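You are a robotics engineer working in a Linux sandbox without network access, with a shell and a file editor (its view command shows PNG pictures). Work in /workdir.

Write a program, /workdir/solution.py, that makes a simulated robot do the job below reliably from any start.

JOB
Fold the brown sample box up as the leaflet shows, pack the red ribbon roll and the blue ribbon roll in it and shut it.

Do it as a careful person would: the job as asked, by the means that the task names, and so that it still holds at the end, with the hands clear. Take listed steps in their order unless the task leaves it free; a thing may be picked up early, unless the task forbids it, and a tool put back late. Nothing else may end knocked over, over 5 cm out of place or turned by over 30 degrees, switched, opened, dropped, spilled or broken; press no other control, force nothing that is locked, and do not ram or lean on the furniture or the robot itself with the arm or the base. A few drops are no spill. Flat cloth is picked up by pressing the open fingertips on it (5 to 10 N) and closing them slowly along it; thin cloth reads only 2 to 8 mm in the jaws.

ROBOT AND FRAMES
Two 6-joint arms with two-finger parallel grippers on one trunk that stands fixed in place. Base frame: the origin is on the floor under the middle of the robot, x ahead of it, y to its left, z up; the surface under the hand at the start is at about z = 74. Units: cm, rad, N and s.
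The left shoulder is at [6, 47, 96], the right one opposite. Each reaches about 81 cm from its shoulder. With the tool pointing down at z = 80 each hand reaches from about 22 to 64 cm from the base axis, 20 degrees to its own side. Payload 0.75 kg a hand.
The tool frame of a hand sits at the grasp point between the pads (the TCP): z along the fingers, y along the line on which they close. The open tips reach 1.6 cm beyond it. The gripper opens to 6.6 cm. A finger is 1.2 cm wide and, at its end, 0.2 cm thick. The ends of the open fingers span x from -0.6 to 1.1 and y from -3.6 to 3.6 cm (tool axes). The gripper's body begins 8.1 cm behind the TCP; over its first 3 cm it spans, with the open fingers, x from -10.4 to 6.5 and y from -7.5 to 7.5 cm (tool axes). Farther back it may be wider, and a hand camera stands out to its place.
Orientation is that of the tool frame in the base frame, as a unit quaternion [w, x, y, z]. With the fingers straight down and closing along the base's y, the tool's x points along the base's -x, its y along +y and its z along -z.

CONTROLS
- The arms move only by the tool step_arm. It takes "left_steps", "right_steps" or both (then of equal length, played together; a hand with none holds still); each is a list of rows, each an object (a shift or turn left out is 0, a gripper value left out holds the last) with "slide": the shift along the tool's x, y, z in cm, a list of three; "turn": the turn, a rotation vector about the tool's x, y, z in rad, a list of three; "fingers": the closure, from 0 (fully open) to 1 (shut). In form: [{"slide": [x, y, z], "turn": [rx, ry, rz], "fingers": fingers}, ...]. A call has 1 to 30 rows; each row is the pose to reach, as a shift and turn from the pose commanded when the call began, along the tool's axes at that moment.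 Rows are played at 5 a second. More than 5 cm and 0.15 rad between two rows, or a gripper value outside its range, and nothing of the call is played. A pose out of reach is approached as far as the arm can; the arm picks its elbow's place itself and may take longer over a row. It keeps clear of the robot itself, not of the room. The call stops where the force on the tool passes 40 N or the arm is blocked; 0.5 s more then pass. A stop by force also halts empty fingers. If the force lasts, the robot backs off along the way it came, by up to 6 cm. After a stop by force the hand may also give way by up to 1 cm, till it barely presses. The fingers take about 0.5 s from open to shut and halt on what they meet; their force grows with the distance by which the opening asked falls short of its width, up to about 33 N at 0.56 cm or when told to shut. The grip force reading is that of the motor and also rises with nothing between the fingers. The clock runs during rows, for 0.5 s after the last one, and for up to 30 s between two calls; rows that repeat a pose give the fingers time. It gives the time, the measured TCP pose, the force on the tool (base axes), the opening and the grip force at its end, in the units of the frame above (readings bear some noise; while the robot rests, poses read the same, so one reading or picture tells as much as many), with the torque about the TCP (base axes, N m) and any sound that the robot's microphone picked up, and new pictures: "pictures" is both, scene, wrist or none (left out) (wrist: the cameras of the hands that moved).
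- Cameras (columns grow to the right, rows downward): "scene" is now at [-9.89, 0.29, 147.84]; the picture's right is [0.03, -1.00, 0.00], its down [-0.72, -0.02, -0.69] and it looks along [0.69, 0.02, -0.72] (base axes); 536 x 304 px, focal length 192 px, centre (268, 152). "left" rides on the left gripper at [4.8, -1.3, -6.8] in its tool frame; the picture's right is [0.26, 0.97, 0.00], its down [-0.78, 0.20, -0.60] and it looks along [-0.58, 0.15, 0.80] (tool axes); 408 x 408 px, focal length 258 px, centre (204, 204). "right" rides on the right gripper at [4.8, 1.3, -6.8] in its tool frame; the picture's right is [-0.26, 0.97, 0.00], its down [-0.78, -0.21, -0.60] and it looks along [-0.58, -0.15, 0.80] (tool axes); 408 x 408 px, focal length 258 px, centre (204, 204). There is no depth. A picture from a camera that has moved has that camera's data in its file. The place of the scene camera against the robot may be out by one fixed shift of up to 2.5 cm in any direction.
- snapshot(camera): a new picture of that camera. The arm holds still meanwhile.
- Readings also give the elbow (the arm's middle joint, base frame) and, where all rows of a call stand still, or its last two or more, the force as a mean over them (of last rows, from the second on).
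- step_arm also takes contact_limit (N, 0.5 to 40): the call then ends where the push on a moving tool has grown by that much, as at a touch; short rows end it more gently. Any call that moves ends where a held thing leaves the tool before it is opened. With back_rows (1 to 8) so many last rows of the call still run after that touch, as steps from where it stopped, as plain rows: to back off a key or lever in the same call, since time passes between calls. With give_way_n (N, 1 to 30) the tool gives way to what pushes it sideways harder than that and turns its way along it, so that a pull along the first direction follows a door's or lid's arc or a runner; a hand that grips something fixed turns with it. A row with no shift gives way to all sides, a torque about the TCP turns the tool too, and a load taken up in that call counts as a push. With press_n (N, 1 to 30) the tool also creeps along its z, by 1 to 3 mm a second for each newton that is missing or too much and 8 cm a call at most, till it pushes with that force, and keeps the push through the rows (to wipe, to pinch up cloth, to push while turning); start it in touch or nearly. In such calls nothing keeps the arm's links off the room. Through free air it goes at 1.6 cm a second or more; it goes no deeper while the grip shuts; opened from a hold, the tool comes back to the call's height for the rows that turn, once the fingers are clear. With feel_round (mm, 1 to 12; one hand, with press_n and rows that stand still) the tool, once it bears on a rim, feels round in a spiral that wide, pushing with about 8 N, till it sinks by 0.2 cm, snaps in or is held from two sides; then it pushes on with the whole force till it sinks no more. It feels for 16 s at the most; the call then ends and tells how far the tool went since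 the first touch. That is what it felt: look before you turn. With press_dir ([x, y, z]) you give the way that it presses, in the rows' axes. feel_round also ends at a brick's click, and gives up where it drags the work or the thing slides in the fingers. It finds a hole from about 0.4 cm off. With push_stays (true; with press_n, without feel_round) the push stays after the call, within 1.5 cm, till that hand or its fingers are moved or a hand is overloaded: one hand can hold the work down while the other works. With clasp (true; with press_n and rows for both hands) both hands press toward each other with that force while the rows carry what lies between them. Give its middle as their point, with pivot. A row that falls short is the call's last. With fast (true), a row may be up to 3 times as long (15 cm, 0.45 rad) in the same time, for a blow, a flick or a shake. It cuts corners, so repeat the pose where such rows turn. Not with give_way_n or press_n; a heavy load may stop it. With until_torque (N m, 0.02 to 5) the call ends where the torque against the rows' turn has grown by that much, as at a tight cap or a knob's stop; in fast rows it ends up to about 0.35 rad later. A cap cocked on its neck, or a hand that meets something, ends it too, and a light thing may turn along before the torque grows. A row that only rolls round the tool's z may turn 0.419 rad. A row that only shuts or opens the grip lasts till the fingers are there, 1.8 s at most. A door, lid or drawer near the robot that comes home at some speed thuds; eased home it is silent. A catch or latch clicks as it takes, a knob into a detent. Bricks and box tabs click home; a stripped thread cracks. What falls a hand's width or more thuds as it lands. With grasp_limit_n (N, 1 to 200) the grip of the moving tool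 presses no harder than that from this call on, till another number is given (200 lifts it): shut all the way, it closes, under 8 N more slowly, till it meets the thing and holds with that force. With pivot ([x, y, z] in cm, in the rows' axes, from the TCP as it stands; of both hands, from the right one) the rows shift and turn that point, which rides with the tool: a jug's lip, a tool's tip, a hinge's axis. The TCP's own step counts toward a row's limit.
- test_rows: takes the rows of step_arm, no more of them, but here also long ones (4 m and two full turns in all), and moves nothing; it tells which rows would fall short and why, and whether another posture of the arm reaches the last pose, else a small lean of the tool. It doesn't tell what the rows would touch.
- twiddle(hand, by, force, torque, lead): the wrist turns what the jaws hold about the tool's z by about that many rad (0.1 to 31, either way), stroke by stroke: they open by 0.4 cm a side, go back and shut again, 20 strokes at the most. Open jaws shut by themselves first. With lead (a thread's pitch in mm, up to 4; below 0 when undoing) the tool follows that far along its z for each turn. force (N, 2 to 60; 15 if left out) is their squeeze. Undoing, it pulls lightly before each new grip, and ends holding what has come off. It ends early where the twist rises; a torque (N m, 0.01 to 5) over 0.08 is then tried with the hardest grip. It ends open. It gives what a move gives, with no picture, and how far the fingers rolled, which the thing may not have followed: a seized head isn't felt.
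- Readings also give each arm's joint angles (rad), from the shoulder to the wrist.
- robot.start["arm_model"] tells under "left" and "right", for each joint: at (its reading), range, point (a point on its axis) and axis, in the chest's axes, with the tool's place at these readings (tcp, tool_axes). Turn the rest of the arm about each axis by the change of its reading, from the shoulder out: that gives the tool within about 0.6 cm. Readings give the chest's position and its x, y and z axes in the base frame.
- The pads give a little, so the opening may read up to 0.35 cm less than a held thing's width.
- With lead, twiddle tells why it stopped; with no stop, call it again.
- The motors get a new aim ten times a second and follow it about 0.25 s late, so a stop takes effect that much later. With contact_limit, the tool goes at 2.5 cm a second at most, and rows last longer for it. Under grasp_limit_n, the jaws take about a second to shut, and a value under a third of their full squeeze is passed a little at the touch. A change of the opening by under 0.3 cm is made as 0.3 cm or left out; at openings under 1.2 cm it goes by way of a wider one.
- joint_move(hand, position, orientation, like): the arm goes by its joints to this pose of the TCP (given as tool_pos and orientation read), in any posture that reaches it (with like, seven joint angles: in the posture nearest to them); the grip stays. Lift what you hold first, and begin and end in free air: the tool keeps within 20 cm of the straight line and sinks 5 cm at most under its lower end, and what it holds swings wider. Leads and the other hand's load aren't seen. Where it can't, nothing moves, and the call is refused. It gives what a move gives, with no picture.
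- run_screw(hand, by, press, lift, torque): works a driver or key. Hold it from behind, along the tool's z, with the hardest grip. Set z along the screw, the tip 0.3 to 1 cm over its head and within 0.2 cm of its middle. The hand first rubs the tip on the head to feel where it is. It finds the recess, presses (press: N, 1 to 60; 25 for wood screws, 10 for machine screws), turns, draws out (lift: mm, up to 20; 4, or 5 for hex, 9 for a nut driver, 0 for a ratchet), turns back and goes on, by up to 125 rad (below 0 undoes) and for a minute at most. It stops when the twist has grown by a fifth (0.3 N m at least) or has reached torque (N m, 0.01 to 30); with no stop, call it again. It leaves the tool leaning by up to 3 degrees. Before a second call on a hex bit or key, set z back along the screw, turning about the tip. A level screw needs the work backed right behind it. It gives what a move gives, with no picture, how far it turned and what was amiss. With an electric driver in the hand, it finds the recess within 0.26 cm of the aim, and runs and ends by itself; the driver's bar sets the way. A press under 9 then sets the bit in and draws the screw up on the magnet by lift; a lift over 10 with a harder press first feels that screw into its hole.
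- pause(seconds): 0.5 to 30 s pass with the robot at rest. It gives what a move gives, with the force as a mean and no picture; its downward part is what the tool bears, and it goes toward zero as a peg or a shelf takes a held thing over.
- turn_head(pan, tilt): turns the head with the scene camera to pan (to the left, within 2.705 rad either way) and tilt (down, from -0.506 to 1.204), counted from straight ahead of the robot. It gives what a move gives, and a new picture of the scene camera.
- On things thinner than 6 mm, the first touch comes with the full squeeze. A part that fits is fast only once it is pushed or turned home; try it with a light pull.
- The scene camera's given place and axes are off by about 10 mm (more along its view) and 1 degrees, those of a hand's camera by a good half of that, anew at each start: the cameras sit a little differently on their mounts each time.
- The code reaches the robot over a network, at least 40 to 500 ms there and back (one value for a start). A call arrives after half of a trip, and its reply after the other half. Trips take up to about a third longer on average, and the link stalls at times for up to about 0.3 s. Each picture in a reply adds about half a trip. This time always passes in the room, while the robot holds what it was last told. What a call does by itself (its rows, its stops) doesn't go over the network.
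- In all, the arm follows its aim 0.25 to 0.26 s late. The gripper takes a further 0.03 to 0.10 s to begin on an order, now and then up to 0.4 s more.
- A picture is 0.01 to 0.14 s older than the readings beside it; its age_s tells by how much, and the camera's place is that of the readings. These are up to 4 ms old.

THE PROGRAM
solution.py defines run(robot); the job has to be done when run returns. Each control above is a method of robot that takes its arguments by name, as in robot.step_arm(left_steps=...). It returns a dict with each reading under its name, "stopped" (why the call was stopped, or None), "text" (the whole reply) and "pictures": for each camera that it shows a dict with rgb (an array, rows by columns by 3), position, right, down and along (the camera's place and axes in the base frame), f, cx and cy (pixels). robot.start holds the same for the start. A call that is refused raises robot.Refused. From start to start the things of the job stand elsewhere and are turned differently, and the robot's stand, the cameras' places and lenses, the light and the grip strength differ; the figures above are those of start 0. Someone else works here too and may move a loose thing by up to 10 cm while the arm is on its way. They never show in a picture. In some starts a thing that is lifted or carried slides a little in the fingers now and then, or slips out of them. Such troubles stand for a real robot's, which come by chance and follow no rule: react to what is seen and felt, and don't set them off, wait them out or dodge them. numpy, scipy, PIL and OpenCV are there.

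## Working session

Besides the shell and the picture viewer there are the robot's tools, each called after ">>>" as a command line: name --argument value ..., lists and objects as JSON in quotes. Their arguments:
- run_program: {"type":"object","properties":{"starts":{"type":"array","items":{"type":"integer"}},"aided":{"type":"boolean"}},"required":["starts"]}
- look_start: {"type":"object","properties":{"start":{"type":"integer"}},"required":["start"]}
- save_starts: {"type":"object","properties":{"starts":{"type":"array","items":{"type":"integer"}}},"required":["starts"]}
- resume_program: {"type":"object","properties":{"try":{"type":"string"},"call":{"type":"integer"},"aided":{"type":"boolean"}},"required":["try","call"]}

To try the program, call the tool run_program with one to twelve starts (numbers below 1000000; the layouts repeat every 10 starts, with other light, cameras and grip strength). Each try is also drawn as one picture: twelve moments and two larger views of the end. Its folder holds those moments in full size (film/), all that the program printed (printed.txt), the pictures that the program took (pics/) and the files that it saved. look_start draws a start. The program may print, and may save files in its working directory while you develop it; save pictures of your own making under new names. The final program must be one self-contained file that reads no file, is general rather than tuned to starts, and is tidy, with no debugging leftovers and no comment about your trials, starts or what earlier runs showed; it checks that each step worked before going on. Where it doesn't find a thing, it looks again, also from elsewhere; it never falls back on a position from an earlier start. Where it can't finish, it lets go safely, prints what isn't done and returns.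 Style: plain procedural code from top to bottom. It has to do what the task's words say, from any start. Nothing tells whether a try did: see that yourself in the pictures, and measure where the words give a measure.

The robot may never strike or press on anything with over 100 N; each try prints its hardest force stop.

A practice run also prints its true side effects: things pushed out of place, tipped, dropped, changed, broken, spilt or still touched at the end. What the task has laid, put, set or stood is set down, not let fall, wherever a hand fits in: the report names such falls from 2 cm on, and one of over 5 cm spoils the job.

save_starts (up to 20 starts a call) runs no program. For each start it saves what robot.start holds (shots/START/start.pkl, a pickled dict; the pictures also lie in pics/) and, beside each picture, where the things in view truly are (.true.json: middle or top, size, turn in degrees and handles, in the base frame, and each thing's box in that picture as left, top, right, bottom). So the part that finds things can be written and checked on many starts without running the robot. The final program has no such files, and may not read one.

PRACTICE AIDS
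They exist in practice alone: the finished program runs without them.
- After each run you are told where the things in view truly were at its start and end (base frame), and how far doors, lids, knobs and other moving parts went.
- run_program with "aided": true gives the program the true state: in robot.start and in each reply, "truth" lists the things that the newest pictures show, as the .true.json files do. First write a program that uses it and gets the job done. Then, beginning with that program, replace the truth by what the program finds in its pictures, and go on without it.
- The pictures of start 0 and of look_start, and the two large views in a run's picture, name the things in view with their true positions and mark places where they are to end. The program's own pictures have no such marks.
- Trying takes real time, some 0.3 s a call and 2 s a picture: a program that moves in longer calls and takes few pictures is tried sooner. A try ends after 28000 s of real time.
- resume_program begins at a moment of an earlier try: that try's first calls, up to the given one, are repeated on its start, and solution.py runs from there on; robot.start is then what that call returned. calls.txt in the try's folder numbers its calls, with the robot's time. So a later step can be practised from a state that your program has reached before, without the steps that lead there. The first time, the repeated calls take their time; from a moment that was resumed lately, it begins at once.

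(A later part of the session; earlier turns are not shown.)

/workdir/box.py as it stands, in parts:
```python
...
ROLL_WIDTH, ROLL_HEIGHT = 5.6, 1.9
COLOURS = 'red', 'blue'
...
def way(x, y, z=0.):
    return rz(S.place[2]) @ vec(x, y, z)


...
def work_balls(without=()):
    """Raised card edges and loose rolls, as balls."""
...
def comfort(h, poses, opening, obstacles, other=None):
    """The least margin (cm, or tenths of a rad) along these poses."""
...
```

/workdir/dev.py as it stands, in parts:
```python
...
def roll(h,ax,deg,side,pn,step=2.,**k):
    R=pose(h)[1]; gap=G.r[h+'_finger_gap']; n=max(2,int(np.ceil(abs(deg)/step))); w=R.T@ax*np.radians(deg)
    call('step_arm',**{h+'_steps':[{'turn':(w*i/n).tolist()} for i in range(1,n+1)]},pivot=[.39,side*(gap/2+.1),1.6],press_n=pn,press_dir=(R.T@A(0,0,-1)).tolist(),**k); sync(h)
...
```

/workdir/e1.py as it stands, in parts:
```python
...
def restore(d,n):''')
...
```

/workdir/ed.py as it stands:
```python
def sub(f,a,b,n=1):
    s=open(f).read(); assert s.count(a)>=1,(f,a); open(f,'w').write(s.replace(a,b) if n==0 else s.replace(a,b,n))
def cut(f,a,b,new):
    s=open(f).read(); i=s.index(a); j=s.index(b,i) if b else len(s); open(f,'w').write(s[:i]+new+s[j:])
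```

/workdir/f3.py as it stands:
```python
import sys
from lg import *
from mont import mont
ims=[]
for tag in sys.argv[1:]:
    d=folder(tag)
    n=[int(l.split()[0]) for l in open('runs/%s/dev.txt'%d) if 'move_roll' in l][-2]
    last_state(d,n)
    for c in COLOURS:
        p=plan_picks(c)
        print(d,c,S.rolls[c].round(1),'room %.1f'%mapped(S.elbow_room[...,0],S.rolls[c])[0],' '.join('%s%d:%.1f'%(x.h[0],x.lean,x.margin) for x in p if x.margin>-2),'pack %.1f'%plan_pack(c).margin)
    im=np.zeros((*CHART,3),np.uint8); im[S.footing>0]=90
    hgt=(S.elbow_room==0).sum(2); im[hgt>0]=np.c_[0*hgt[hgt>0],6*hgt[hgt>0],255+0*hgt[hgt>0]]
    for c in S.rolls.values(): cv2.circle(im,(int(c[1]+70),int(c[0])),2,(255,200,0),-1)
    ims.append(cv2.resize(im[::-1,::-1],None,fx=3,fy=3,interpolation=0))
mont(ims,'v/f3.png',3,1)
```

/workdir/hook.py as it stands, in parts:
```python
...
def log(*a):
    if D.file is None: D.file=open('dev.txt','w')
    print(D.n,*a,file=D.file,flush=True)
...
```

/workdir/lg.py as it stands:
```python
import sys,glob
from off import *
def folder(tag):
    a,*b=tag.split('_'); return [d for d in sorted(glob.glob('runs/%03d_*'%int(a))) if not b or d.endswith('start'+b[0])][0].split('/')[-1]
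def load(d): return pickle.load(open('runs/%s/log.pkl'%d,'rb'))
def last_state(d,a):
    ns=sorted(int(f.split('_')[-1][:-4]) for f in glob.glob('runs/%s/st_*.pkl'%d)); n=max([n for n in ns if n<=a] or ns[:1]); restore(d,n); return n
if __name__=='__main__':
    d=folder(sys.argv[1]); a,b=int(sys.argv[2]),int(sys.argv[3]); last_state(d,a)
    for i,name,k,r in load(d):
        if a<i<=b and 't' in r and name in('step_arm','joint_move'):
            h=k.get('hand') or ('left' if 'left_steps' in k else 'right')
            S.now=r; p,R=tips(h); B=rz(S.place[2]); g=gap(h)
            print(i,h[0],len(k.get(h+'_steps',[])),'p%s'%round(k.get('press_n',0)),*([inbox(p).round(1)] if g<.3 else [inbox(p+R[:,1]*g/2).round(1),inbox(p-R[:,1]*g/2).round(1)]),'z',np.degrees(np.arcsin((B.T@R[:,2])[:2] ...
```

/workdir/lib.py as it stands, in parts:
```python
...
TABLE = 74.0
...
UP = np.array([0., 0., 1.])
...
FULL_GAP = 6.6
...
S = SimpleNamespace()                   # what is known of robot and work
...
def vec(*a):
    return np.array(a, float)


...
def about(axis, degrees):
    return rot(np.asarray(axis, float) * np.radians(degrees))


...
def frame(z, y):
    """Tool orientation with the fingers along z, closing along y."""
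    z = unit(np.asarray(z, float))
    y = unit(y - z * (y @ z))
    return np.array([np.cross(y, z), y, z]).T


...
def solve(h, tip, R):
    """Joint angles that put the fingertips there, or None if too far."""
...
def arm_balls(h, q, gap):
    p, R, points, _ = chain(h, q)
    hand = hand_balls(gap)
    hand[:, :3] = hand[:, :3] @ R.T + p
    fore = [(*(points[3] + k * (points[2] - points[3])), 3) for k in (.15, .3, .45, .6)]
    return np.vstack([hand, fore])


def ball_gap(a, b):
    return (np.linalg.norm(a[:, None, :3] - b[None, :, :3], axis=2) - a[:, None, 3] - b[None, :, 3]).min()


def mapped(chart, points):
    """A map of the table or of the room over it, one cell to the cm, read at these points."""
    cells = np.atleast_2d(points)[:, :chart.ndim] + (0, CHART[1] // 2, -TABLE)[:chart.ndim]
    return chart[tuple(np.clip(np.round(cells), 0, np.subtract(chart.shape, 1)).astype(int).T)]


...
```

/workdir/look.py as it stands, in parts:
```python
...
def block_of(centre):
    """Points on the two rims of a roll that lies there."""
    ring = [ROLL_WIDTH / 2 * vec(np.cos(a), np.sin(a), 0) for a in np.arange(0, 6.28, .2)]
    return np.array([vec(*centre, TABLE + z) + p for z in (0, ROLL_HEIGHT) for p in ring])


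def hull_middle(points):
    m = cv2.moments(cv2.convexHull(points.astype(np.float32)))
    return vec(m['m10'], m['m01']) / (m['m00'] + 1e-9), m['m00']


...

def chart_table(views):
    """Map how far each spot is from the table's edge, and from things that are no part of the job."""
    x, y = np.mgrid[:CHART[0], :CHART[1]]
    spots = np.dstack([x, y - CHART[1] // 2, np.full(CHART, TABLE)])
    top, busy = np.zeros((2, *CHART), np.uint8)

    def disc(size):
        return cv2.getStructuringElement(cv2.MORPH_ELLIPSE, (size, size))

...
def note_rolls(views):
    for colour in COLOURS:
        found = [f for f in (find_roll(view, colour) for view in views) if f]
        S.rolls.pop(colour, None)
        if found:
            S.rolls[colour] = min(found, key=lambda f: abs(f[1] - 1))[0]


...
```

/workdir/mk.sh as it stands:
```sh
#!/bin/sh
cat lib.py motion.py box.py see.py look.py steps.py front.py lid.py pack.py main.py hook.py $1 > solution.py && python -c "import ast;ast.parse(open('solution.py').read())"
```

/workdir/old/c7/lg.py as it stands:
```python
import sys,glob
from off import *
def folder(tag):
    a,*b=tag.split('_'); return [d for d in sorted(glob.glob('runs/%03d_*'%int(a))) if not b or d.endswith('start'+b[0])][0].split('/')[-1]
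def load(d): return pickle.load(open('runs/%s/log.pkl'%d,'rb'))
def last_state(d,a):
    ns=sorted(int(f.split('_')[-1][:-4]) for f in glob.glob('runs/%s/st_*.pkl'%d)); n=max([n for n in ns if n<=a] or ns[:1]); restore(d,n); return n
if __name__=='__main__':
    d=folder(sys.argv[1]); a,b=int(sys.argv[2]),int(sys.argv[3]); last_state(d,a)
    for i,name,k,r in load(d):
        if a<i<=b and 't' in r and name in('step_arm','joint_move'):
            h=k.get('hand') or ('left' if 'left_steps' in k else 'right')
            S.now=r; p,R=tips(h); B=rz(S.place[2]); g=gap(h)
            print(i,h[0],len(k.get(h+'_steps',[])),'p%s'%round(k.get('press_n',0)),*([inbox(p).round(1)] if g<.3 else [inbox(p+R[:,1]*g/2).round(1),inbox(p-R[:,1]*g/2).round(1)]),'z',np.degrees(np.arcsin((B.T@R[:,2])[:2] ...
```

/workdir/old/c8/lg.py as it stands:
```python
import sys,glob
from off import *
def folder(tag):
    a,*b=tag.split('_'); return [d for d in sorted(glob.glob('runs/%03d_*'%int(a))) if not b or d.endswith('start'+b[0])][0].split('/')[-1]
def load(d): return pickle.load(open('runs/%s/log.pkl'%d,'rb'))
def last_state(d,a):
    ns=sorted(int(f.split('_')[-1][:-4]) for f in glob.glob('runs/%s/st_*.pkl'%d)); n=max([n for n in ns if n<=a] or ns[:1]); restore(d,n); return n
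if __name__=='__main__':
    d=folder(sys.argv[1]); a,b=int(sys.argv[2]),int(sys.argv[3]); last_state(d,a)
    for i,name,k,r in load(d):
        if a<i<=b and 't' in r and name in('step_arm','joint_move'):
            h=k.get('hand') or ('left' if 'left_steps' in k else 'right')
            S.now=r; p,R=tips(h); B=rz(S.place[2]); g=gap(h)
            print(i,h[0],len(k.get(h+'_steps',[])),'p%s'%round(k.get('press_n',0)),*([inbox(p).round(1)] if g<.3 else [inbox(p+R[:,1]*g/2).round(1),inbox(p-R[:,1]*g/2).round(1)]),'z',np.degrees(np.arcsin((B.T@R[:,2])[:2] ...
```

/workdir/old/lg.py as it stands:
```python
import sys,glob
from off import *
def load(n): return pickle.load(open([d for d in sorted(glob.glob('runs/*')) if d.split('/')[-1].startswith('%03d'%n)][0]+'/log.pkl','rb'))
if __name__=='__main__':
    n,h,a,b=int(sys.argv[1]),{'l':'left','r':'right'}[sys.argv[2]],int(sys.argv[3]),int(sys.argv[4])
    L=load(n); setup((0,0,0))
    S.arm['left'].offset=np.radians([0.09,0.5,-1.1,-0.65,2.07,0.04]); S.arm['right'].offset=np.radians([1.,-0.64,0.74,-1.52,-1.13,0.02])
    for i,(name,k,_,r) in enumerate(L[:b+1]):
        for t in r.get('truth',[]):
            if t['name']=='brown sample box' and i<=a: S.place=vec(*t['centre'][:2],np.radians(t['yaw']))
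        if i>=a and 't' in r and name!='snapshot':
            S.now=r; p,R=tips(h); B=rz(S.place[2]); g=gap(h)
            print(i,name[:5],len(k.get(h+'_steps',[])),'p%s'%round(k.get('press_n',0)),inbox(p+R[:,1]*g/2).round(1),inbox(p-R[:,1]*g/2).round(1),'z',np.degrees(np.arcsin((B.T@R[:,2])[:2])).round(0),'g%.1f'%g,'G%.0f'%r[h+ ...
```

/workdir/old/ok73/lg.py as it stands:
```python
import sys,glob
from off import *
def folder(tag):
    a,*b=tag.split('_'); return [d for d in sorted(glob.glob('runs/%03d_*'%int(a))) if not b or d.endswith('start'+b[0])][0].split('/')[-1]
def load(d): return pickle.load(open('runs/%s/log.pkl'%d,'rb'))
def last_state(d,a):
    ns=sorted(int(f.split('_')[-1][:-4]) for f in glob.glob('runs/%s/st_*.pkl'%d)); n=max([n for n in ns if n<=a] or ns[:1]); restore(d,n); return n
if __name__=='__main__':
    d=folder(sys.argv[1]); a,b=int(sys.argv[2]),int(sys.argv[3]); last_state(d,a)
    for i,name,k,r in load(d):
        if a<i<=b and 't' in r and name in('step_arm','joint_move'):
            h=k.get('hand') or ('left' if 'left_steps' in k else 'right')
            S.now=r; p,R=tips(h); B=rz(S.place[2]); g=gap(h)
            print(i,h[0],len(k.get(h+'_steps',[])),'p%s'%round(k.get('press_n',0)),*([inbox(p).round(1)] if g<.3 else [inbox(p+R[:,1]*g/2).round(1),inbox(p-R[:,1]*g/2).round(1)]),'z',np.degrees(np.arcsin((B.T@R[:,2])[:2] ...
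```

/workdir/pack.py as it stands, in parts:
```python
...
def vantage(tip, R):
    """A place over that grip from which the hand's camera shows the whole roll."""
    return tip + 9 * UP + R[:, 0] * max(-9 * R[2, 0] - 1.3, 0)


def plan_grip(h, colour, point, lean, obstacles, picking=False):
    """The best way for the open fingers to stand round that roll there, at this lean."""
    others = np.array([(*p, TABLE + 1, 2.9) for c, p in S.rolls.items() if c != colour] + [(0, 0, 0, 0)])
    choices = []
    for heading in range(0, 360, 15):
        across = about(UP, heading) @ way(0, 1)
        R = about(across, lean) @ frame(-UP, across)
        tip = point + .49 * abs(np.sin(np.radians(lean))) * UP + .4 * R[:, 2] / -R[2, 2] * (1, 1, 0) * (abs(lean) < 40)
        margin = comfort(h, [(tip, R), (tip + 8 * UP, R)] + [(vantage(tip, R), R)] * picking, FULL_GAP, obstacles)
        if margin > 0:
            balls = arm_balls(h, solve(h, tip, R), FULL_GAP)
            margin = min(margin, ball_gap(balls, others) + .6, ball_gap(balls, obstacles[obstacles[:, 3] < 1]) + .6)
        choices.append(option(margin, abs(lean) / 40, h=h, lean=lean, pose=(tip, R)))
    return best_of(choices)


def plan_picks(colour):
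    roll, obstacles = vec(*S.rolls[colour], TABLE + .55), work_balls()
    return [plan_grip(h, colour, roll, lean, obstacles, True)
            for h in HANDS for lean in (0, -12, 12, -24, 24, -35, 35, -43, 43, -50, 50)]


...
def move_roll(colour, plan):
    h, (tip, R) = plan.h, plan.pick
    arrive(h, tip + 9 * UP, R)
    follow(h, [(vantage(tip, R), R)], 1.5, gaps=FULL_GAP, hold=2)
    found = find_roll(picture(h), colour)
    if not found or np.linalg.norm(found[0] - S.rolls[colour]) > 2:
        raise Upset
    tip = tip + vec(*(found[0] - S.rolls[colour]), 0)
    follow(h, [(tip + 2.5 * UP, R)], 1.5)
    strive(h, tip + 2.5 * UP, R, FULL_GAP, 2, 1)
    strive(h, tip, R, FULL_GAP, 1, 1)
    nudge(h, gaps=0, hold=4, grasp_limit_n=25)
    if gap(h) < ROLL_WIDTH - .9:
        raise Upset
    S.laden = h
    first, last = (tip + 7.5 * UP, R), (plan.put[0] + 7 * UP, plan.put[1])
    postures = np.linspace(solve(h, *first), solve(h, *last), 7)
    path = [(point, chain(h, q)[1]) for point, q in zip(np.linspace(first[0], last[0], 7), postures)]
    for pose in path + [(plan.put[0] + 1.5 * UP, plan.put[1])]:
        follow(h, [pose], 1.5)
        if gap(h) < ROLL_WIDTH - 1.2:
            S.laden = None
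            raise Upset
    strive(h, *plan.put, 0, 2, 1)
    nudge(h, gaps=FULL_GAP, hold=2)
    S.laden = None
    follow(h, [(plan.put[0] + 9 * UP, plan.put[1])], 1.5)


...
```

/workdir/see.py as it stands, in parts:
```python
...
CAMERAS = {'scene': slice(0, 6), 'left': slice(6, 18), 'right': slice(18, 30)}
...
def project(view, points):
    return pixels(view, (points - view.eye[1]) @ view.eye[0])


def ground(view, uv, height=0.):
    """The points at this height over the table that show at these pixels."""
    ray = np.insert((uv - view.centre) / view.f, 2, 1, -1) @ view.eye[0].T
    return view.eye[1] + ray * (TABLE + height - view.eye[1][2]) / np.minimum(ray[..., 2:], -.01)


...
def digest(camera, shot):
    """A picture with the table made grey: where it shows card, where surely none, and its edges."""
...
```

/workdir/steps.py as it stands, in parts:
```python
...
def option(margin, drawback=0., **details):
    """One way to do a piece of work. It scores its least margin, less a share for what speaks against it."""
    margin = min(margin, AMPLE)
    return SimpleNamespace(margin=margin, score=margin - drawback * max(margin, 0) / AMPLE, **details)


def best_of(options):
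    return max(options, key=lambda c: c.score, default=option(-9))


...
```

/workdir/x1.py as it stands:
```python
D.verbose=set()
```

```bash
cd /workdir && python - <<'E'
from lg import *
R=pickle.load(open('/workdir/f4.pkl','rb'))
A=[x for o,_ in R for x in o]
cur=None; low=[]
for x in A:
    if x[0]!=cur: last_state(x[0],200); cur=x[0]
    f=mapped(S.footing,vec(*x[5:7]))[0]
    if x[4]>3.5 and x[9]>.2: print(x[0][-3:],x[1],x[2],np.round(x[5:],2),'foot %.0f'%f)
    if x[4]<3.5: low.append((f,x[9],x[0],x[1],x[2],x[3],x[8],x[4]))
print(sorted(low)[:3]); print(sorted(low,key=lambda x:x[1])[:6])
a=np.array([(x[6],x[7]) for x in low])
for lo,hi in ((0,.4),(.4,.5),(.5,.6),(.6,.7),(.7,.8),(.8,.9),(.9,1)):
    m=(a[:,0]>lo)&(a[:,0]<=hi); print(lo,m.sum(),np.percentile(a[m,1],[50,90,100]).round(1))
E
```

```text
t47 10 left [ 19.96 -31.49   0.5    0.39   0.63   0.81] foot -2
t47 13 left [ 18.05 -33.47   0.71   0.6    0.62   0.45] foot -4
t51 13 left [ 19.4  -24.47   0.73   0.34   0.62   0.78] foot -6
t52 33 right [19.68 47.77  0.48  0.44  0.7   0.38] foot -1
t52 33 right [18.23  3.77  0.47  0.38  0.62  0.35] foot -5
t52 33 right [ 18.72 -20.85   1.59   0.63   0.65   0.54] foot -4
t52 39 right [19.18  0.98  1.04  0.37  0.65  0.43] foot -4
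t52 48 right [20.23 26.92  0.38  0.38  0.53  0.38] foot -2
t53 16 left [18.48 -7.98  1.44  0.55  0.62  0.59] foot -4
t54 39 right [19.17 18.11  0.59  0.24  0.6   0.4 ] foot -5
t55 34 right [ 18.56 -11.94   0.68   0.52   0.7    0.51] foot -6
t55 52 right [18.34 56.13  1.53  0.41  0.62  0.54] foot -7
t56 36 right [29.92 16.27  1.08  0.43  0.71  0.56] foot -10
t58 29 left [ 18.18 -45.68   1.27   0.35   0.6    0.75] foot -6
t60 40 right [23.   14.99  0.42  0.41  0.72  0.55] foot -15
t60 91 right [31.36 10.1   1.6   0.46  0.7   0.65] foot -6
106 36 right [23.3   6.59  0.77  0.27  0.7   0.57] foot -11
109 17 left [20.75 -6.21  1.5   0.53  0.64  0.64] foot -4
109 17 left [ 18.65 -39.82   0.85   0.3    0.51   0.74] foot -6
109 38 right [22.53 42.92  1.03  0.38  0.61  0.53] foot -2
109 1142 left [26.59 30.07  0.49  0.43  0.68  0.49] foot 3
110 36 right [62.2  30.35  0.37  0.37  0.42  0.5 ] foot 1
110 90 right [37.61  8.38  0.33  0.31  0.69  0.5 ] foot 1
112 16 left [ 20.92 -25.71   0.41   0.37   0.6    0.73] foot -3
112 28 left [ 18.06 -54.01   1.38   0.38   0.6    0.71] foot -7
112 39 right [19.85 -4.36  1.42  0.52  0.7   0.41] foot -4
113 25 left [18.16  1.    0.32  0.23  0.6   0.69] foot -5
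113 1014 left [21.09 31.02  0.78  0.63  0.7   0.48] foot -2
113 1014 left [21.61 24.43  0.6   0.52  0.71  0.52] foot -1
116 36 right [22.93 19.52  1.53  0.34  0.69  0.65] foot -18
116 1094 left [31.26 34.36  0.85  0.26  0.66  0.56] foot -20
119 1109 left [27.03 29.61  0.31  0.27  0.71  0.43] foot 2
120 36 right [62.32 30.49  0.37  0.37  0.44  0.47] foot 1
129 1082 left [26.74 30.32  0.44  0.38  0.64  0.51] foot 3
[(np.float32(4.2), np.float32(0.6955576), '082_start116', 1142, 'right', 'red', 0.9484513763330243, np.float64(0.5219600045799198)), (np.float32(4.2), np.float32(0.70034087), '082_start116', 1114, 'right', 'red', 0.9658928401228986, np.float64(0.5079468967251564)), (np.float32(4.9968996), np.float32(0.49558112), '082_start116', 1112, 'scene', 'red', 0.7536637318617448, np.float64(0.82219021537298))]
[(np.float32(36.984497), np.float32(0.26254922), '078_start52', 1010, 'scene', 'blue', 0.40340912513569616, np.float64(2.266178297109169)), (np.float32(37.0), np.float32(0.26595002), '078_start52', 992, 'scene', 'blue', 0.40107735342465506, np.float64(2.4026137177482365)), (np.float32(37.0), np.float32(0.30524653), '078_start50', 994, 'scene', 'blue', 0.7719568332512693, np.float64(0.6293082522049444)), (np.float32(37.0), np.float32(0.30889112), '078_start50', 1024, 'scene', 'blue', 0.8027117285366939, np.float64(0.5138197022830234)), (np.float32(27.784494), np.float32(0.30920386), '082_start116', 704, 'scene', 'blue', 0.7707424276521595, np.float64(0.37484433182439547)), (np.float32(37.0), np.float32(0.3126975), '078_start50', 1070, 'scene', 'blue', 0.8175720306241375, np.float64(0.39653970313580816))]
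0 101 [2.  2.8 2.9]
0.4 95 [1.7 2.1 2.5]
0.5 99 [1.3 2.1 3.4]
0.6 174 [1.1 1.6 2.2]
0.7 389 [0.8 1.1 2.8]
0.8 1192 [0.5 1.  1.9]
0.9 2548 [0.5 1.2 2.9]
```

```bash
cd /workdir && python - <<'E'
from ed import *
cut('look.py',"def hull_middle(points):","def chart_table(views):",
'''def hull(points):
    return cv2.convexHull(points.reshape(-1, 2).astype(np.float32))


def roll_shown_by(view, outline):
    """Where a roll lies that shows like this, and the share that the two outlines have in common."""
    def under(shape):
        m = cv2.moments(shape)
        return ground(view, vec(m['m10'], m['m01']) / (m['m00'] + 1e-9), ROLL_HEIGHT / 2)[:2]

    centre = under(outline)
    for _ in range(2):
        centre = centre + under(outline) - under(hull(project(view, block_of(centre))))
    model = hull(project(view, block_of(centre)))
    common = cv2.intersectConvexConvex(outline, model)[0]
    return centre, common / (cv2.contourArea(outline) + cv2.contourArea(model) - common)


def find_roll(view, colour):
    """The place and fit of the patch on the table that is most like that roll, or None."""
    red, green, blue = np.log(view.rgb).transpose(2, 0, 1)
    if colour == 'red':
        tint = red - np.maximum(green, blue) - (green - blue).clip(0) - .27
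    else:
        tint = blue - np.maximum(red, green) - .14
    mask = np.uint8((tint > 0) & (view.rgb.max(2) > .2))
    labels = cv2.connectedComponents(cv2.morphologyEx(mask, cv2.MORPH_CLOSE, np.ones((3, 3))))[1]
    found = []
    for k in np.flatnonzero(np.bincount(labels.ravel())[1:] > 15) + 1:
        patch = labels == k
        centre, fit = roll_shown_by(view, hull(np.argwhere(patch)[:, None, ::-1] + [(-.4, 0), (.4, 0), (0, -.4), (0, .4)]))
        on_table = 18 < centre[0] < 80 and abs(centre[1]) < 65 and mapped(S.footing, centre) > (-1 if fit > .7 else 4)
        if on_table and fit > .3 and np.percentile(tint[patch], 75) > .07:
            found.append((centre, fit))
    return max(found, key=lambda f: f[1], default=None)


''')
sub('look.py',"min(found, key=lambda f: abs(f[1] - 1))[0]","max(found, key=lambda f: f[1])[0]")
E
./mk.sh x1.py; grep -n "hull_middle\|find_roll" *.py | grep -v "^solution\|^f4\|^sol_" | cut -c1-140
cat > f5.py <<'E'
import sys
from lg import *
from multiprocessing import Pool
def one(d):
    L=load(d)
    ns=sorted(int(f.split('_')[-1][:-4]) for f in glob.glob('runs/%s/st_*.pkl'%d))
    white=dict.fromkeys(CAMERAS, vec(155, 148, 136)); rolls={}; views=[]; bad=[]; n_ok=0; worst=0
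    for i,name,k,r in L:
        n=min([n for n in ns if n>=i] or ns[-1:])
        if 't' in r: now=r
        for t in r.get('truth',[]):
            if 'roll' in t['name']: rolls[tuple(np.round(t['centre'][:2],1))]=i
        if name=='snapshot' and i in range(n-2,n+1):
            if not views: restore(d,n)
            S.now=now; S.white=white
            views.append(digest(k['camera'],r['pictures'][k['camera']]))
        if i==n and views:
            old=dict(S.rolls); note_rolls(views); views=[]
            T=[p for p,j in rolls.items() if j>i-4]
            for c in COLOURS:
                if c in S.rolls:
                    e=min([np.linalg.norm(vec(*t)-S.rolls[c]) for t in T]+[99])
                    if e>2: bad.append((i,c,S.rolls[c].round(),round(e,1)))
                    else: n_ok+=1; worst=max(worst,e)
                elif c in old: bad.append((i,c,'lost',old[c].round()))
    return d,n_ok,round(worst,1),bad
if __name__=='__main__':
    ds=[d.split('/')[-1] for r in sys.argv[1:] for d in sorted(glob.glob('runs/%03d_*'%int(r)))]
    with Pool(2) as p:
        for x in p.map(one,ds): print(*x)
E
time python f5.py 78 82 2>&1 | sed 's/array//g;s/np.float64//g' | cut -c1-260
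```

```text
look.py:111:def find_roll(view, colour):
look.py:234:        found = [f for f in (find_roll(view, colour) for view in views) if f]
look.py:274:        found = find_roll(view, colour)
mock.py:38:    G['find_roll']=lambda v,c:(S.rolls[c],1); _mv(c,t); S.rolls[c]=t.put[0][:2]
pack.py:53:    found = find_roll(picture(h), colour)
v3.py:7:    print(s,[find_roll(v,c) for c in COLOURS],[t['centre'][:2] for t in T if 'roll' in t['name']],[(t['centre'],t['yaw'],t['size']) 
v6.py:10:    S.rolls={c:find_roll(v,c)[0] for c in COLOURS}
078_start47 88 0.7 []
078_start50 118 1.0 []
078_start51 108 1.1 []
078_start52 91 1.7 [(417, 'blue', ([56., 30.]), (2.1)), (438, 'blue', ([56., 30.]), (2.1)), (459, 'blue', ([56., 30.]), (2.1)), (993, 'blue', ([60., 30.]), (2.4)), (1011, 'blue', ([59., 30.]), (2.3))]
078_start53 106 1.1 []
078_start54 100 1.0 []
078_start55 100 0.9 [(1051, 'blue', 'lost', ([47., 64.]))]
078_start56 116 0.8 []
078_start57 120 1.1 []
078_start58 100 1.0 []
078_start60 112 1.0 []
078_start66 116 0.6 []
082_start106 40 1.5 []
082_start109 95 1.1 [(461, 'blue', ([57., 29.]), (2.0)), (1105, 'blue', 'lost', ([45., 60.])), (1204, 'blue', 'lost', ([55., 58.])), (1219, 'blue', 'lost', ([55., 59.]))]
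082_start110 108 1.0 []
082_start112 95 1.6 [(416, 'blue', ([56., 30.]), (2.2)), (438, 'blue', ([56., 30.]), (2.1)), (459, 'blue', ([56., 30.]), (2.2)), (1014, 'blue', 'lost', ([43., 63.])), (1032, 'blue', 'lost', ([42., 63.]))]
082_start113 94 1.0 []
082_start116 106 0.8 []
082_start119 95 2.0 [(505, 'blue', ([57., 29.]), (2.0)), (1170, 'blue', 'lost', ([55., 60.]))]
082_start120 116 1.4 []
082_start126 106 0.6 []
082_start129 92 1.5 [(1158, 'blue', 'lost', ([57., 59.]))]
real	1m57.312s
user	3m22.894s
sys	0m14.473s
```

```bash
cd /workdir && python - <<'E'
from ed import *
cut('pack.py',"def plan_grip(h, colour","def plan_picks(colour):",
'''def grip_margin(h, colour, poses, obstacles):
    """The margin of the open hand in these poses, of which the first stands round that roll."""
    margin = comfort(h, poses, FULL_GAP, obstacles)
    if margin <= 0:
        return margin
    balls = arm_balls(h, solve(h, *poses[0]), FULL_GAP)
    others = [(*p, TABLE + 1, 2.9) for c, p in S.rolls.items() if c != colour] + [(0, 0, 0, 0)]
    return min(margin, ball_gap(balls, np.vstack([others, obstacles[obstacles[:, 3] < 1]])) + .6)


def plan_grip(h, colour, point, lean, obstacles, picking=False):
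    """The best way for the open fingers to stand round that roll there, at this lean."""
    choices = []
    for heading in range(0, 360, 15):
        across = about(UP, heading) @ way(0, 1)
        R = about(across, lean) @ frame(-UP, across)
        tip = point + .49 * abs(np.sin(np.radians(lean))) * UP + .4 * R[:, 2] / -R[2, 2] * (1, 1, 0) * (abs(lean) < 40)
        margin = grip_margin(h, colour, [(tip, R), (tip + 8 * UP, R)] + [(vantage(tip, R), R)] * picking, obstacles)
        choices.append(option(margin, abs(lean) / 40, h=h, lean=lean, pose=(tip, R)))
    return best_of(choices)


''')
sub('pack.py','''    if not found or np.linalg.norm(found[0] - S.rolls[colour]) > 2:
        raise Upset
    tip = tip + vec(*(found[0] - S.rolls[colour]), 0)
''','''    if not found:
        raise Upset
    shift, S.rolls[colour] = vec(*(found[0] - S.rolls[colour]), 0), found[0]
    tip, far = tip + shift, np.linalg.norm(shift)
    if far > 4 or far > 2 and grip_margin(h, colour, [(tip, R), (tip + 8 * UP, R)], work_balls()) < 0:
        raise Upset
''')
E
./mk.sh x1.py; python f3.py 82_109 82_116 | cut -c1-150; sed -n 104,153p steps.py; sed -n 187,330p steps.py
```

```text
082_start109 red [46.  29.6] room 20.8 l0:1.5 l-12:1.5 l12:1.5 l-24:1.5 l24:1.5 l-35:1.5 l35:1.5 l-43:1.5 l43:1.5 l-50:1.3 l50:-0.2 pack 1.5
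082_start109 blue [58.3 28.8] room 11.3 l0:1.5 l-12:1.5 l12:1.5 l-24:1.5 l24:1.5 l-35:1.5 l35:1.5 l-43:1.5 l43:1.5 l-50:1.3 l50:-0.0 pack 1.5
082_start116 red [57.9 22.4] room 50.0 l0:1.5 l-12:1.5 l12:1.5 l-24:1.5 l24:1.5 l-35:1.5 l35:1.5 l-43:1.5 l43:1.5 l-50:1.3 l50:-0.2 pack 1.5
082_start116 blue [61.1 -5.5] room 22.8 l-50:-1.6 l50:-1.2 r24:-0.5 r-35:1.2 r35:1.3 r-43:1.4 r43:1.4 r-50:1.3 r50:-0.2 pack 1.0
    least = min(room_at(start, rolls), 0)
    return all(room_at(place, rolls) >= least for place in places_between(start, goal)[1:])


def work_place():
    """Where both arms work best, with the lid to the robot's right, as far as the table allows."""
    places = [vec(x, y, np.radians(turn)) for x in (38, 40, 42, 44) for y in range(-16, 5, 2) for turn in (180, 170, 160)]
    return min(places, key=lambda p: abs(p[0] - 40) / 4 + abs(p[1]) / 6 + 5 * (np.pi - p[2])
               + 3 * max(1 - room_at(p, []), 0))


def standing_sides():
    return [side for side in SIDES if S.angles[SIDES[side] + ' side'] > 60]


def plan_carry(sides, goal=None):
    """Take a standing side between the fingers and slide the box along by it."""
    obstacles, choices = work_balls(), []
    places = [S.place] if goal is None else places_between(S.place, goal, 4)
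    for side in sides:
        for h in HANDS:
            for y in (-3, 3):
                for lean in (-30, -15, 0, 15, 30):
                    for flip in (1, -1):
                        tip, R = vec(7.8 * side, y, 2.3), about((1, 0, 0), lean) @ frame(-UP, vec(flip, 0, 0))
                        poses = [(vec(p[0], p[1], TABLE) + rz(p[2]) @ tip, rz(p[2]) @ R) for p in places]
                        margin = min(comfort(h, poses[:1], 5, obstacles), comfort(h, poses, 5, obstacles[-1:]))
                        choices.append(option(margin, (lean / 60) ** 2, h=h, poses=poses, goal=places[-1]))
    return best_of(choices)


def take_side(plan):
    h, (tip, R) = feasible(plan).h, plan.poses[-1]
    approach(h, *plan.poses[0], 5.4, stop=0)
    nudge(h, gaps=0, hold=5, grasp_limit_n=20)
    follow(h, plan.poses, .8, 3, hold=1)
    nudge(h, gaps=4, hold=2)
    S.place = plan.goal.copy()
    follow(h, [(tip + 9 * UP, R)], 1.5)


def carry(goal):
    """To the goal, or as far towards it as one hand reaches."""
    for part in places_between(S.place, goal, 4)[:0:-1]:
        plan = plan_carry(standing_sides(), part)
        if plan.score > .3:
            break
    take_side(plan)


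# ---------------------------------------------------------------- raising a panel with one hand
# One fingertip pins the card inside the crease, the other takes the panel's edge, and the hand
# rolls about the first. Card springs back by a good third, so it takes several strokes.

PIN = 23            # N
SQUEEZE = 17        # N
ROLL = 36           # degrees
BEND_ROLL = 34


def sprung(angle):
    """Where a crease comes to rest that was bent so far."""
    return .64 * (angle - 10)


def astride(pin, R, out, axis, roll, opening):
    """The hand's pose with one fingertip on the pin point."""
    turn = about(axis, roll)
    return pin + turn @ out * opening / 2, turn @ R


def plan_pinch(name, inside, span, path, shoves):
    """A hand that goes through these rolls and openings, pinning the card so far inside the crease."""
    crease, out, axis = crease_of('wall top' if name == 'inner wall' else name)
    footing = mapped(S.footing, crease)[0] / 2
    leeway = max(mapped(S.elbow_room, footprint(S.place) - 2 * out).min() - 1, .3)      # the box gives as it is worked on
    obstacles, choices = work_balls([name]), []
    for h in HANDS:
        for lean in range(-30, 31, 10):
            for along in (0,) if name == 'inner wall' else (-2, 0, 2):
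                for flip in (1, -1):
                    R = about(out, lean) @ frame(-UP, flip * out)
                    pin = crease + along * axis - inside * out + CARD / 2 * UP
                    poses = [astride(pin, R, out, axis, *state) for state in path]
                    shoved = [(tip - shove * out, turned) for (tip, turned), shove in zip(poses, shoves)]
                    margin = min(comfort(h, poses, 4, obstacles), comfort(h, shoved, 4, obstacles[-1:]), footing, leeway)
                    choices.append(option(margin, (lean / 32) ** 2 + abs(along) / 20, h=h, R=R, pin=pin))
    plan = best_of(choices)
    vars(plan).update(out=out, axis=axis, inside=inside, span=span)
    return plan


def plan_stroke(name):
    width, angle = PANELS[name].width, S.angles[name]
    if name == 'inner wall':
        width, angle = width + .6, angle + S.angles['wall top']
    flat = angle < 7
    reach = width * np.cos(np.radians(angle)) + CARD / 2 * np.sin(np.radians(angle)) + (.55 if flat else .7)
    inside = min(FULL_GAP - reach, 1.5)
    span = inside + reach
    plan = plan_pinch(name, inside, span, ((-5, span), (ROLL / 2, span - 1), (ROLL + 2, 3)), (-.5, 2, 3))
    plan.width, plan.flat = width, flat
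    return plan


def bend_path(name, furthest, inside):
    """Rolls and openings that bend a standing panel on: first the outer pad takes its edge, then the fingertip its face."""
    first, radius, path = min(S.angles[name], 90), inside * np.sin(np.radians(BEND_ROLL)), []
    for angle in np.linspace(first, furthest, int((furthest - first) / 4) + 2):
        a, t = np.radians((angle, np.interp(angle, (first, 90 + BEND_ROLL), (2, BEND_ROLL))))
        if angle < 90 + BEND_ROLL:
            opening = inside * np.cos(t) + PANELS[name].width * np.cos(a - t) + CARD / 2
        else:
            across = inside + radius * np.cos(a) + CARD / 2 * np.sin(a)
            rise = radius * np.sin(a) - CARD / 2 * (1 + np.cos(a))
            t, opening = np.arctan2(rise, across), np.hypot(rise, across)
        path.append((np.degrees(t), min(opening - .15, FULL_GAP)))
    return path


def plan_bend(name, furthest):
    reach = PANELS[name].width * max(np.cos(np.radians(S.angles[name])), 0) + CARD / 2 + .6
    inside = min(FULL_GAP - reach, 4.3)
    return plan_pinch(name, inside, FULL_GAP, [(1, FULL_GAP), *bend_path(name, furthest, inside)[::-5][::-1]], ())


def finger(plan, side, pose):
    """The outer (+1) or the inner (-1) fingertip."""
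    return pose[0] + side * pose[1] @ plan.R.T @ plan.out * gap(plan.h) / 2


def rolled(plan, pose):
    return np.degrees(np.arcsin((pose[1] @ plan.R.T @ plan.out)[2] / np.cross(plan.axis, plan.out)[2]))


def trace(plan, path, press, hold=0, **options):
    """Keep the pinning fingertip still through these rolls and openings."""
    aim = S.arm[plan.h].pose
    pin, lead = finger(plan, -1, aim), rolled(plan, aim) - rolled(plan, tips(plan.h))
    poses = [astride(pin, plan.R, plan.out, plan.axis, roll + lead, opening) for roll, opening in path]
    nudge(plan.h, poses, press, [opening for _, opening in path], hold, **options)


def stroke(name):
    plan = arrange(plan_stroke, name)
    h, out, axis, arm = plan.h, plan.out, plan.axis, S.arm[plan.h]
    approach(h, *astride(plan.pin, plan.R, out, axis, -5 if plan.flat else 1, plan.span), plan.span)
    S.expected = {name: S.angles[name] if plan.flat else 73}
    bear_down(h, PIN)
    if plan.flat:       # roll till the inner fingertip takes the load; past the table's edge it has it from the start
        first = S.now[h + '_moment'] @ axis
        for _ in range(10 if first > -.03 * PIN else 4):
            nudge(h, swing(h, finger(plan, 1, arm.pose), axis, .6, 1), PIN, hold=1)
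            if S.now[h + '_moment'] @ axis < first - .04 * PIN:
                break
    landed = finger(plan, -1, tips(h))
    slight = name == 'inner wall' and not plan.flat     # raised far, it would be in the way of the ears
    closure = plan.width - 1.75 if slight else .62 * plan.inside
    gripping = max(plan.width - 2, closure + .3)        # a narrower opening means that the edge has slipped
    squeeze = 9 if plan.flat else SQUEEZE               # the full squeeze at once would pull the pin over the crease
    slide(h, -(.4 if plan.flat or slight else 1.4) * out, PIN, gaps=closure, hold=3, grasp_limit_n=squeeze)
    start = finger(plan, -1, tips(h))
    for k in range(7):
        slide(h, -.8 * out, PIN, 3, hold=1, grasp_limit_n=min(squeeze + 3 * k, SQUEEZE))
        if (start - finger(plan, -1, tips(h))) @ out > .3:
            break
    kept = ROLL * slight        # how far the edge has been raised
    for _ in range(5):
        step = min(13, ROLL - rolled(plan, tips(h)))
        if step < 2 or (plan.flat or slight) and gap(h) < gripping:
            break
        arc = swing(h, finger(plan, -1, arm.pose), axis, step, 1.5 if plan.flat else 2.5)
        nudge(h, drifting(arc, -.045 * step * out), PIN, grasp_limit_n=SQUEEZE)
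        if gap(h) > gripping:
            kept = max(kept, rolled(plan, tips(h)))
    nudge(h, press=PIN, hold=10)
    if plan.flat or slight or gap(h) > gripping:
        settle({name: max(S.angles[name], sprung(S.angles[name] + kept))})
    slide(h, 1.5 * out, 7, hold=1)
    trace(plan, np.linspace((rolled(plan, tips(h)), gap(h)), (3, plan.span), 17)[1:], 7)
    haul(h, out * ((landed - finger(plan, -1, tips(h))) @ out), 7)
    lift(h, 9)


def bend(name, furthest):
    plan = arrange(plan_bend, name, furthest)
    h = plan.h
    approach(h, *astride(plan.pin, plan.R, plan.out, plan.axis, 1, plan.span), plan.span)
    ears = {ear: -5. for ear in HINGES if PANELS[ear].parent == name and abs(S.angles[ear]) < 30}
    S.expected = {name: sprung(furthest - 12), **ears}
    bear_down(h, 15)
    path = bend_path(name, furthest, plan.inside + (plan.pin - finger(plan, -1, tips(h))) @ plan.out)
    trace(plan, path, PIN, 8, grasp_limit_n=25)
    trace(plan, path[::-2] + [(2, plan.span)], 8)
```

>>> run_program --starts '[106,130,131,132,133,134,135,136,137,138,139,149]' --aided true

```text
start 106: the program ran to its end; ended at 1798 s after 1221 calls; force stops 1, the hardest at 40 N; side effects: none; picture: runs/083_start106/film.png
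truly, at the start (base frame, cm): brown sample box middle [41.6, -20.1, 74.1], turned 130.0 degrees; ribbon roll middle [46.8, 2.8, 74.9], turned -171.0 degrees; brown sample box inside top [41.5, -20.2, 74.3], turned 130.0 degrees; ribbon roll middle [61.0, -5.5, 74.9], turned -121.0 degrees; brown sample box back wall middle [33.5, -27.0, 74.1], turned to -0.0 degrees (shut 90.0, open 0.0); brown sample box left back ear middle [40.1, -34.6, 74.1], turned to 0.0 degrees (shut 90.0, open 0.0); brown sample box left side middle [48.1, -27.8, 74.1], turned to -0.0 degrees (shut 90.0, open 0.0); brown sample box lid middle [25.8, -33.5, 74.1], turned to 0.0 degrees (shut 90.0, open 0.0); brown sample box right back ear middle [27.0, -19.2, 74.1], turned to 0.0 degrees (shut 90.0, open 0.0); brown sample box left lid wing middle [31.5, -40.6, 74.1], turned to 0.0 degrees (shut 90.0, open 0.0); brown sample box right side middle [35.0, -12.4, 74.1], turned to -0.0 degrees (shut 90.0, open 0.0); brown sample box right lid wing middle [19.7, -26.8, 74.1], turned to 0.0 degrees (shut 90.0, open 0.0); brown sample box front wall middle [49.7, -13.2, 74.1], turned to -0.0 degrees (shut 90.0, open 0.0); brown sample box left front ear middle [56.3, -20.8, 74.1], turned to -0.0 degrees (shut 90.0, open 0.0); brown sample box lid flap middle [18.5, -39.8, 74.1], turned to 0.0 degrees (shut 90.0, open 0.0); brown sample box wall top middle [51.8, -11.4, 74.1], turned to -0.0 degrees (shut 90.0, open 0.0)
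truly, at the end (base frame, cm): brown sample box middle [42.2, -2.6, 74.1], turned 175.0 degrees; brown sample box right front ear middle [38.0, 5.6, 76.6], turned to 89.6 degrees (shut 90.0, open 0.0); brown sample box wall top middle [42.8, 5.3, 79.1], turned to 79.9 degrees (shut 90.0, open 0.0); box leaflet middle [61.7, -45.5, 87.3], turned -145.0 degrees; brown sample box front wall middle [42.8, 5.6, 76.6], turned to 89.5 degrees (shut 90.0, open 0.0); brown sample box inner wall middle [42.7, 4.9, 76.7], turned to 99.1 degrees (shut 90.0, open 0.0); brown sample box back wall middle [41.5, -10.8, 76.6], turned to 87.6 degrees (shut 90.0, open 0.0); brown sample box right side middle [34.5, -2.0, 76.6], turned to 89.5 degrees (shut 90.0, open 0.0); brown sample box right lid wing middle [35.1, -2.4, 77.0], turned to 93.5 degrees (shut 90.0, open 0.0); brown sample box lid middle [42.1, -3.3, 78.8], turned to 93.9 degrees (shut 90.0, open 0.0); brown sample box left side middle [49.8, -3.2, 76.6], turned to 89.5 degrees (shut 90.0, open 0.0)
truly, parts that move: brown sample box back wall turns from 90 (shut) to 0 (open) degrees: -0 at the start, -1.8 to 90.5 on the way, 87.6 at the end; brown sample box left back ear turns from 90 (shut) to 0 (open) degrees: 0 at the start, -17.6 to 152.7 on the way, 90 at the end; brown sample box left side turns from 90 (shut) to 0 (open) degrees: -0 at the start, -0 to 142.7 on the way, 89.5 at the end; brown sample box lid turns from 90 (shut) to 0 (open) degrees: 0 at the start, -0.9 to 93.9 on the way, 93.9 at the end; brown sample box right back ear turns from 90 (shut) to 0 (open) degrees: 0 at the start, -17 to 154.4 on the way, 90 at the end; brown sample box left lid wing turns from 90 (shut) to 0 (open) degrees: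 0 at the start, 0 to 167.4 on the way, 93.8 at the end; brown sample box right side turns from 90 (shut) to 0 (open) degrees: -0 at the start, -0 to 142.4 on the way, 89.5 at the end; brown sample box right lid wing turns from 90 (shut) to 0 (open) degrees: 0 at the start, 0 to 166.6 on the way, 93.5 at the end
The box is folded, packed and shut.

start 130: the program ran to its end; ended at 2361 s after 1341 calls; force stops 0; side effects: none; picture: runs/083_start130/film.png
truly, at the start (base frame, cm): brown sample box middle [32.7, -18.6, 74.1], turned 151.0 degrees; ribbon roll middle [52.2, 0.3, 74.9], turned -117.0 degrees; brown sample box inside top [32.6, -18.7, 74.3], turned 151.0 degrees; ribbon roll middle [56.9, -10.1, 74.9], turned -171.0 degrees; box leaflet middle [60.8, -47.5, 87.3], turned -147.0 degrees; brown sample box left back ear middle [36.4, -32.7, 74.1], turned to 0.0 degrees (shut 90.0, open 0.0); brown sample box left side middle [41.5, -23.5, 74.1], turned to -0.0 degrees (shut 90.0, open 0.0); brown sample box left lid wing middle [30.5, -41.4, 74.1], turned to 0.0 degrees (shut 90.0, open 0.0); brown sample box left front ear middle [46.7, -14.1, 74.1], turned to -0.0 degrees (shut 90.0, open 0.0); brown sample box back wall middle [27.5, -27.9, 74.1], turned to -0.0 degrees (shut 90.0, open 0.0); brown sample box lid middle [22.7, -36.7, 74.1], turned to 0.0 degrees (shut 90.0, open 0.0); brown sample box front wall middle [37.8, -9.3, 74.1], turned to -0.0 degrees (shut 90.0, open 0.0); brown sample box wall top middle [39.2, -6.8, 74.1], turned to -0.0 degrees (shut 90.0, open 0.0); brown sample box inner wall middle [40.5, -4.4, 74.1], turned to 0.0 degrees (shut 90.0, open 0.0); brown sample box right side middle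 [23.8, -13.7, 74.1], turned to -0.0 degrees (shut 90.0, open 0.0); brown sample box lid flap middle [18.0, -45.2, 74.1], turned to 0.0 degrees (shut 90.0, open 0.0)
truly, at the end (base frame, cm): brown sample box back wall middle [39.1, -15.0, 76.6], turned to 87.5 degrees (shut 90.0, open 0.0); box leaflet middle [60.8, -47.5, 87.3], turned -147.0 degrees; brown sample box lid middle [40.0, -7.5, 78.9], turned to 93.3 degrees (shut 90.0, open 0.0); brown sample box wall top middle [41.0, 1.0, 79.1], turned to 83.4 degrees (shut 90.0, open 0.0); brown sample box right lid wing middle [33.1, -6.4, 77.0], turned to 96.8 degrees (shut 90.0, open 0.0); brown sample box front wall middle [41.1, 1.3, 76.6], turned to 89.4 degrees (shut 90.0, open 0.0); brown sample box right side middle [32.5, -5.9, 76.6], turned to 89.4 degrees (shut 90.0, open 0.0); brown sample box inner wall middle [41.0, 0.6, 76.7], turned to 95.7 degrees (shut 90.0, open 0.0); brown sample box left side middle [47.7, -7.7, 76.6], turned to 89.4 degrees (shut 90.0, open 0.0)
truly, parts that move: brown sample box left back ear turns from 90 (shut) to 0 (open) degrees: 0 at the start, -22.1 to 154.8 on the way, 89.7 at the end; brown sample box left side turns from 90 (shut) to 0 (open) degrees: -0 at the start, -0 to 144.4 on the way, 89.4 at the end; brown sample box left lid wing turns from 90 (shut) to 0 (open) degrees: 0 at the start, 0 to 168.1 on the way, 95.2 at the end; brown sample box left front ear turns from 90 (shut) to 0 (open) degrees: -0 at the start, -22.2 to 159.9 on the way, 89.9 at the end; brown sample box back wall turns from 90 (shut) to 0 (open) degrees: -0 at the start, -1 to 90.5 on the way, 87.5 at the end; brown sample box lid turns from 90 (shut) to 0 (open) degrees: 0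 at the start, -0.6 to 93.3 on the way, 93.3 at the end; brown sample box front wall turns from 90 (shut) to 0 (open) degrees: -0 at the start, -0.3 to 90.8 on the way, 89.4 at the end; brown sample box wall top turns from 90 (shut) to 0 (open) degrees: -0 at the start, -3.6 to 93.8 on the way, 83.4 at the end
The box is folded, packed and shut.

start 131: the program ran to its end; ended at 1959 s after 1185 calls; force stops 2, the hardest at 40 N; side effects: none; picture: runs/083_start131/film.png
truly, at the start (base frame, cm): brown sample box middle [45.9, 3.9, 74.1], turned -178.0 degrees; ribbon roll middle [35.3, 30.0, 74.9], turned -91.0 degrees; brown sample box inside top [45.9, 3.8, 74.3], turned -178.0 degrees; ribbon roll middle [47.2, 32.2, 74.9], turned -73.0 degrees; brown sample box inner wall middle [45.3, 20.1, 74.1], turned to 0.0 degrees (shut 90.0, open 0.0); brown sample box wall top middle [45.4, 17.3, 74.1], turned to -0.0 degrees (shut 90.0, open 0.0); brown sample box right front ear middle [35.4, 14.3, 74.1], turned to -0.0 degrees (shut 90.0, open 0.0); brown sample box front wall middle [45.5, 14.6, 74.1], turned to -0.0 degrees (shut 90.0, open 0.0); brown sample box left front ear middle [55.6, 15.1, 74.1], turned to -0.0 degrees (shut 90.0, open 0.0); brown sample box lid flap middle [47.2, -26.4, 74.1], turned to 0.0 degrees (shut 90.0, open 0.0)
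truly, at the end (base frame, cm): brown sample box middle [39.5, 0.3, 74.1], turned 180.0 degrees; brown sample box wall top middle [39.6, 8.1, 79.1], turned to 81.5 degrees (shut 90.0, open 0.0); brown sample box right front ear middle [34.8, 8.1, 76.6], turned to 89.6 degrees (shut 90.0, open 0.0); brown sample box front wall middle [39.6, 8.5, 76.6], turned to 89.5 degrees (shut 90.0, open 0.0); brown sample box inner wall middle [39.6, 7.7, 76.7], turned to 97.6 degrees (shut 90.0, open 0.0); brown sample box right back ear middle [34.6, -7.5, 76.6], turned to 89.7 degrees (shut 90.0, open 0.0); brown sample box right side middle [31.9, 0.3, 76.6], turned to 89.4 degrees (shut 90.0, open 0.0); brown sample box lid middle [39.5, -0.4, 78.9], turned to 93.3 degrees (shut 90.0, open 0.0); brown sample box back wall middle [39.5, -8.0, 76.6], turned to 87.5 degrees (shut 90.0, open 0.0); brown sample box left side middle [47.2, 0.3, 76.6], turned to 89.4 degrees (shut 90.0, open 0.0)
truly, parts that move: brown sample box inner wall turns from 90 (shut) to 0 (open) degrees: 0 at the start, 0 to 122.3 on the way, 97.6 at the end; brown sample box wall top turns from 90 (shut) to 0 (open) degrees: -0 at the start, -4.8 to 93.9 on the way, 81.5 at the end; brown sample box right front ear turns from 90 (shut) to 0 (open) degrees: -0 at the start, -17.2 to 168.3 on the way, 89.6 at the end; brown sample box front wall turns from 90 (shut) to 0 (open) degrees: -0 at the start, -2.8 to 92.8 on the way, 89.5 at the end; brown sample box left front ear turns from 90 (shut) to 0 (open) degrees: -0 at the start, -8.7 to 164.3 on the way, 89.6 at the end; brown sample box lid flap turns from 90 (shut) to 0 (open) degrees: 0 at the start, 0 to 135.6 on the way, 86.4 at the end;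 brown sample box right lid wing turns from 90 (shut) to 0 (open) degrees: 0 at the start, 0 to 169.2 on the way, 95.7 at the end; brown sample box lid turns from 90 (shut) to 0 (open) degrees: 0 at the start, -0.7 to 93.3 on the way, 93.3 at the end
The box is folded, packed and shut.

start 132: the program ran to its end; ended at 2031 s after 1228 calls; force stops 0; side effects: none; picture: runs/083_start132/film.png
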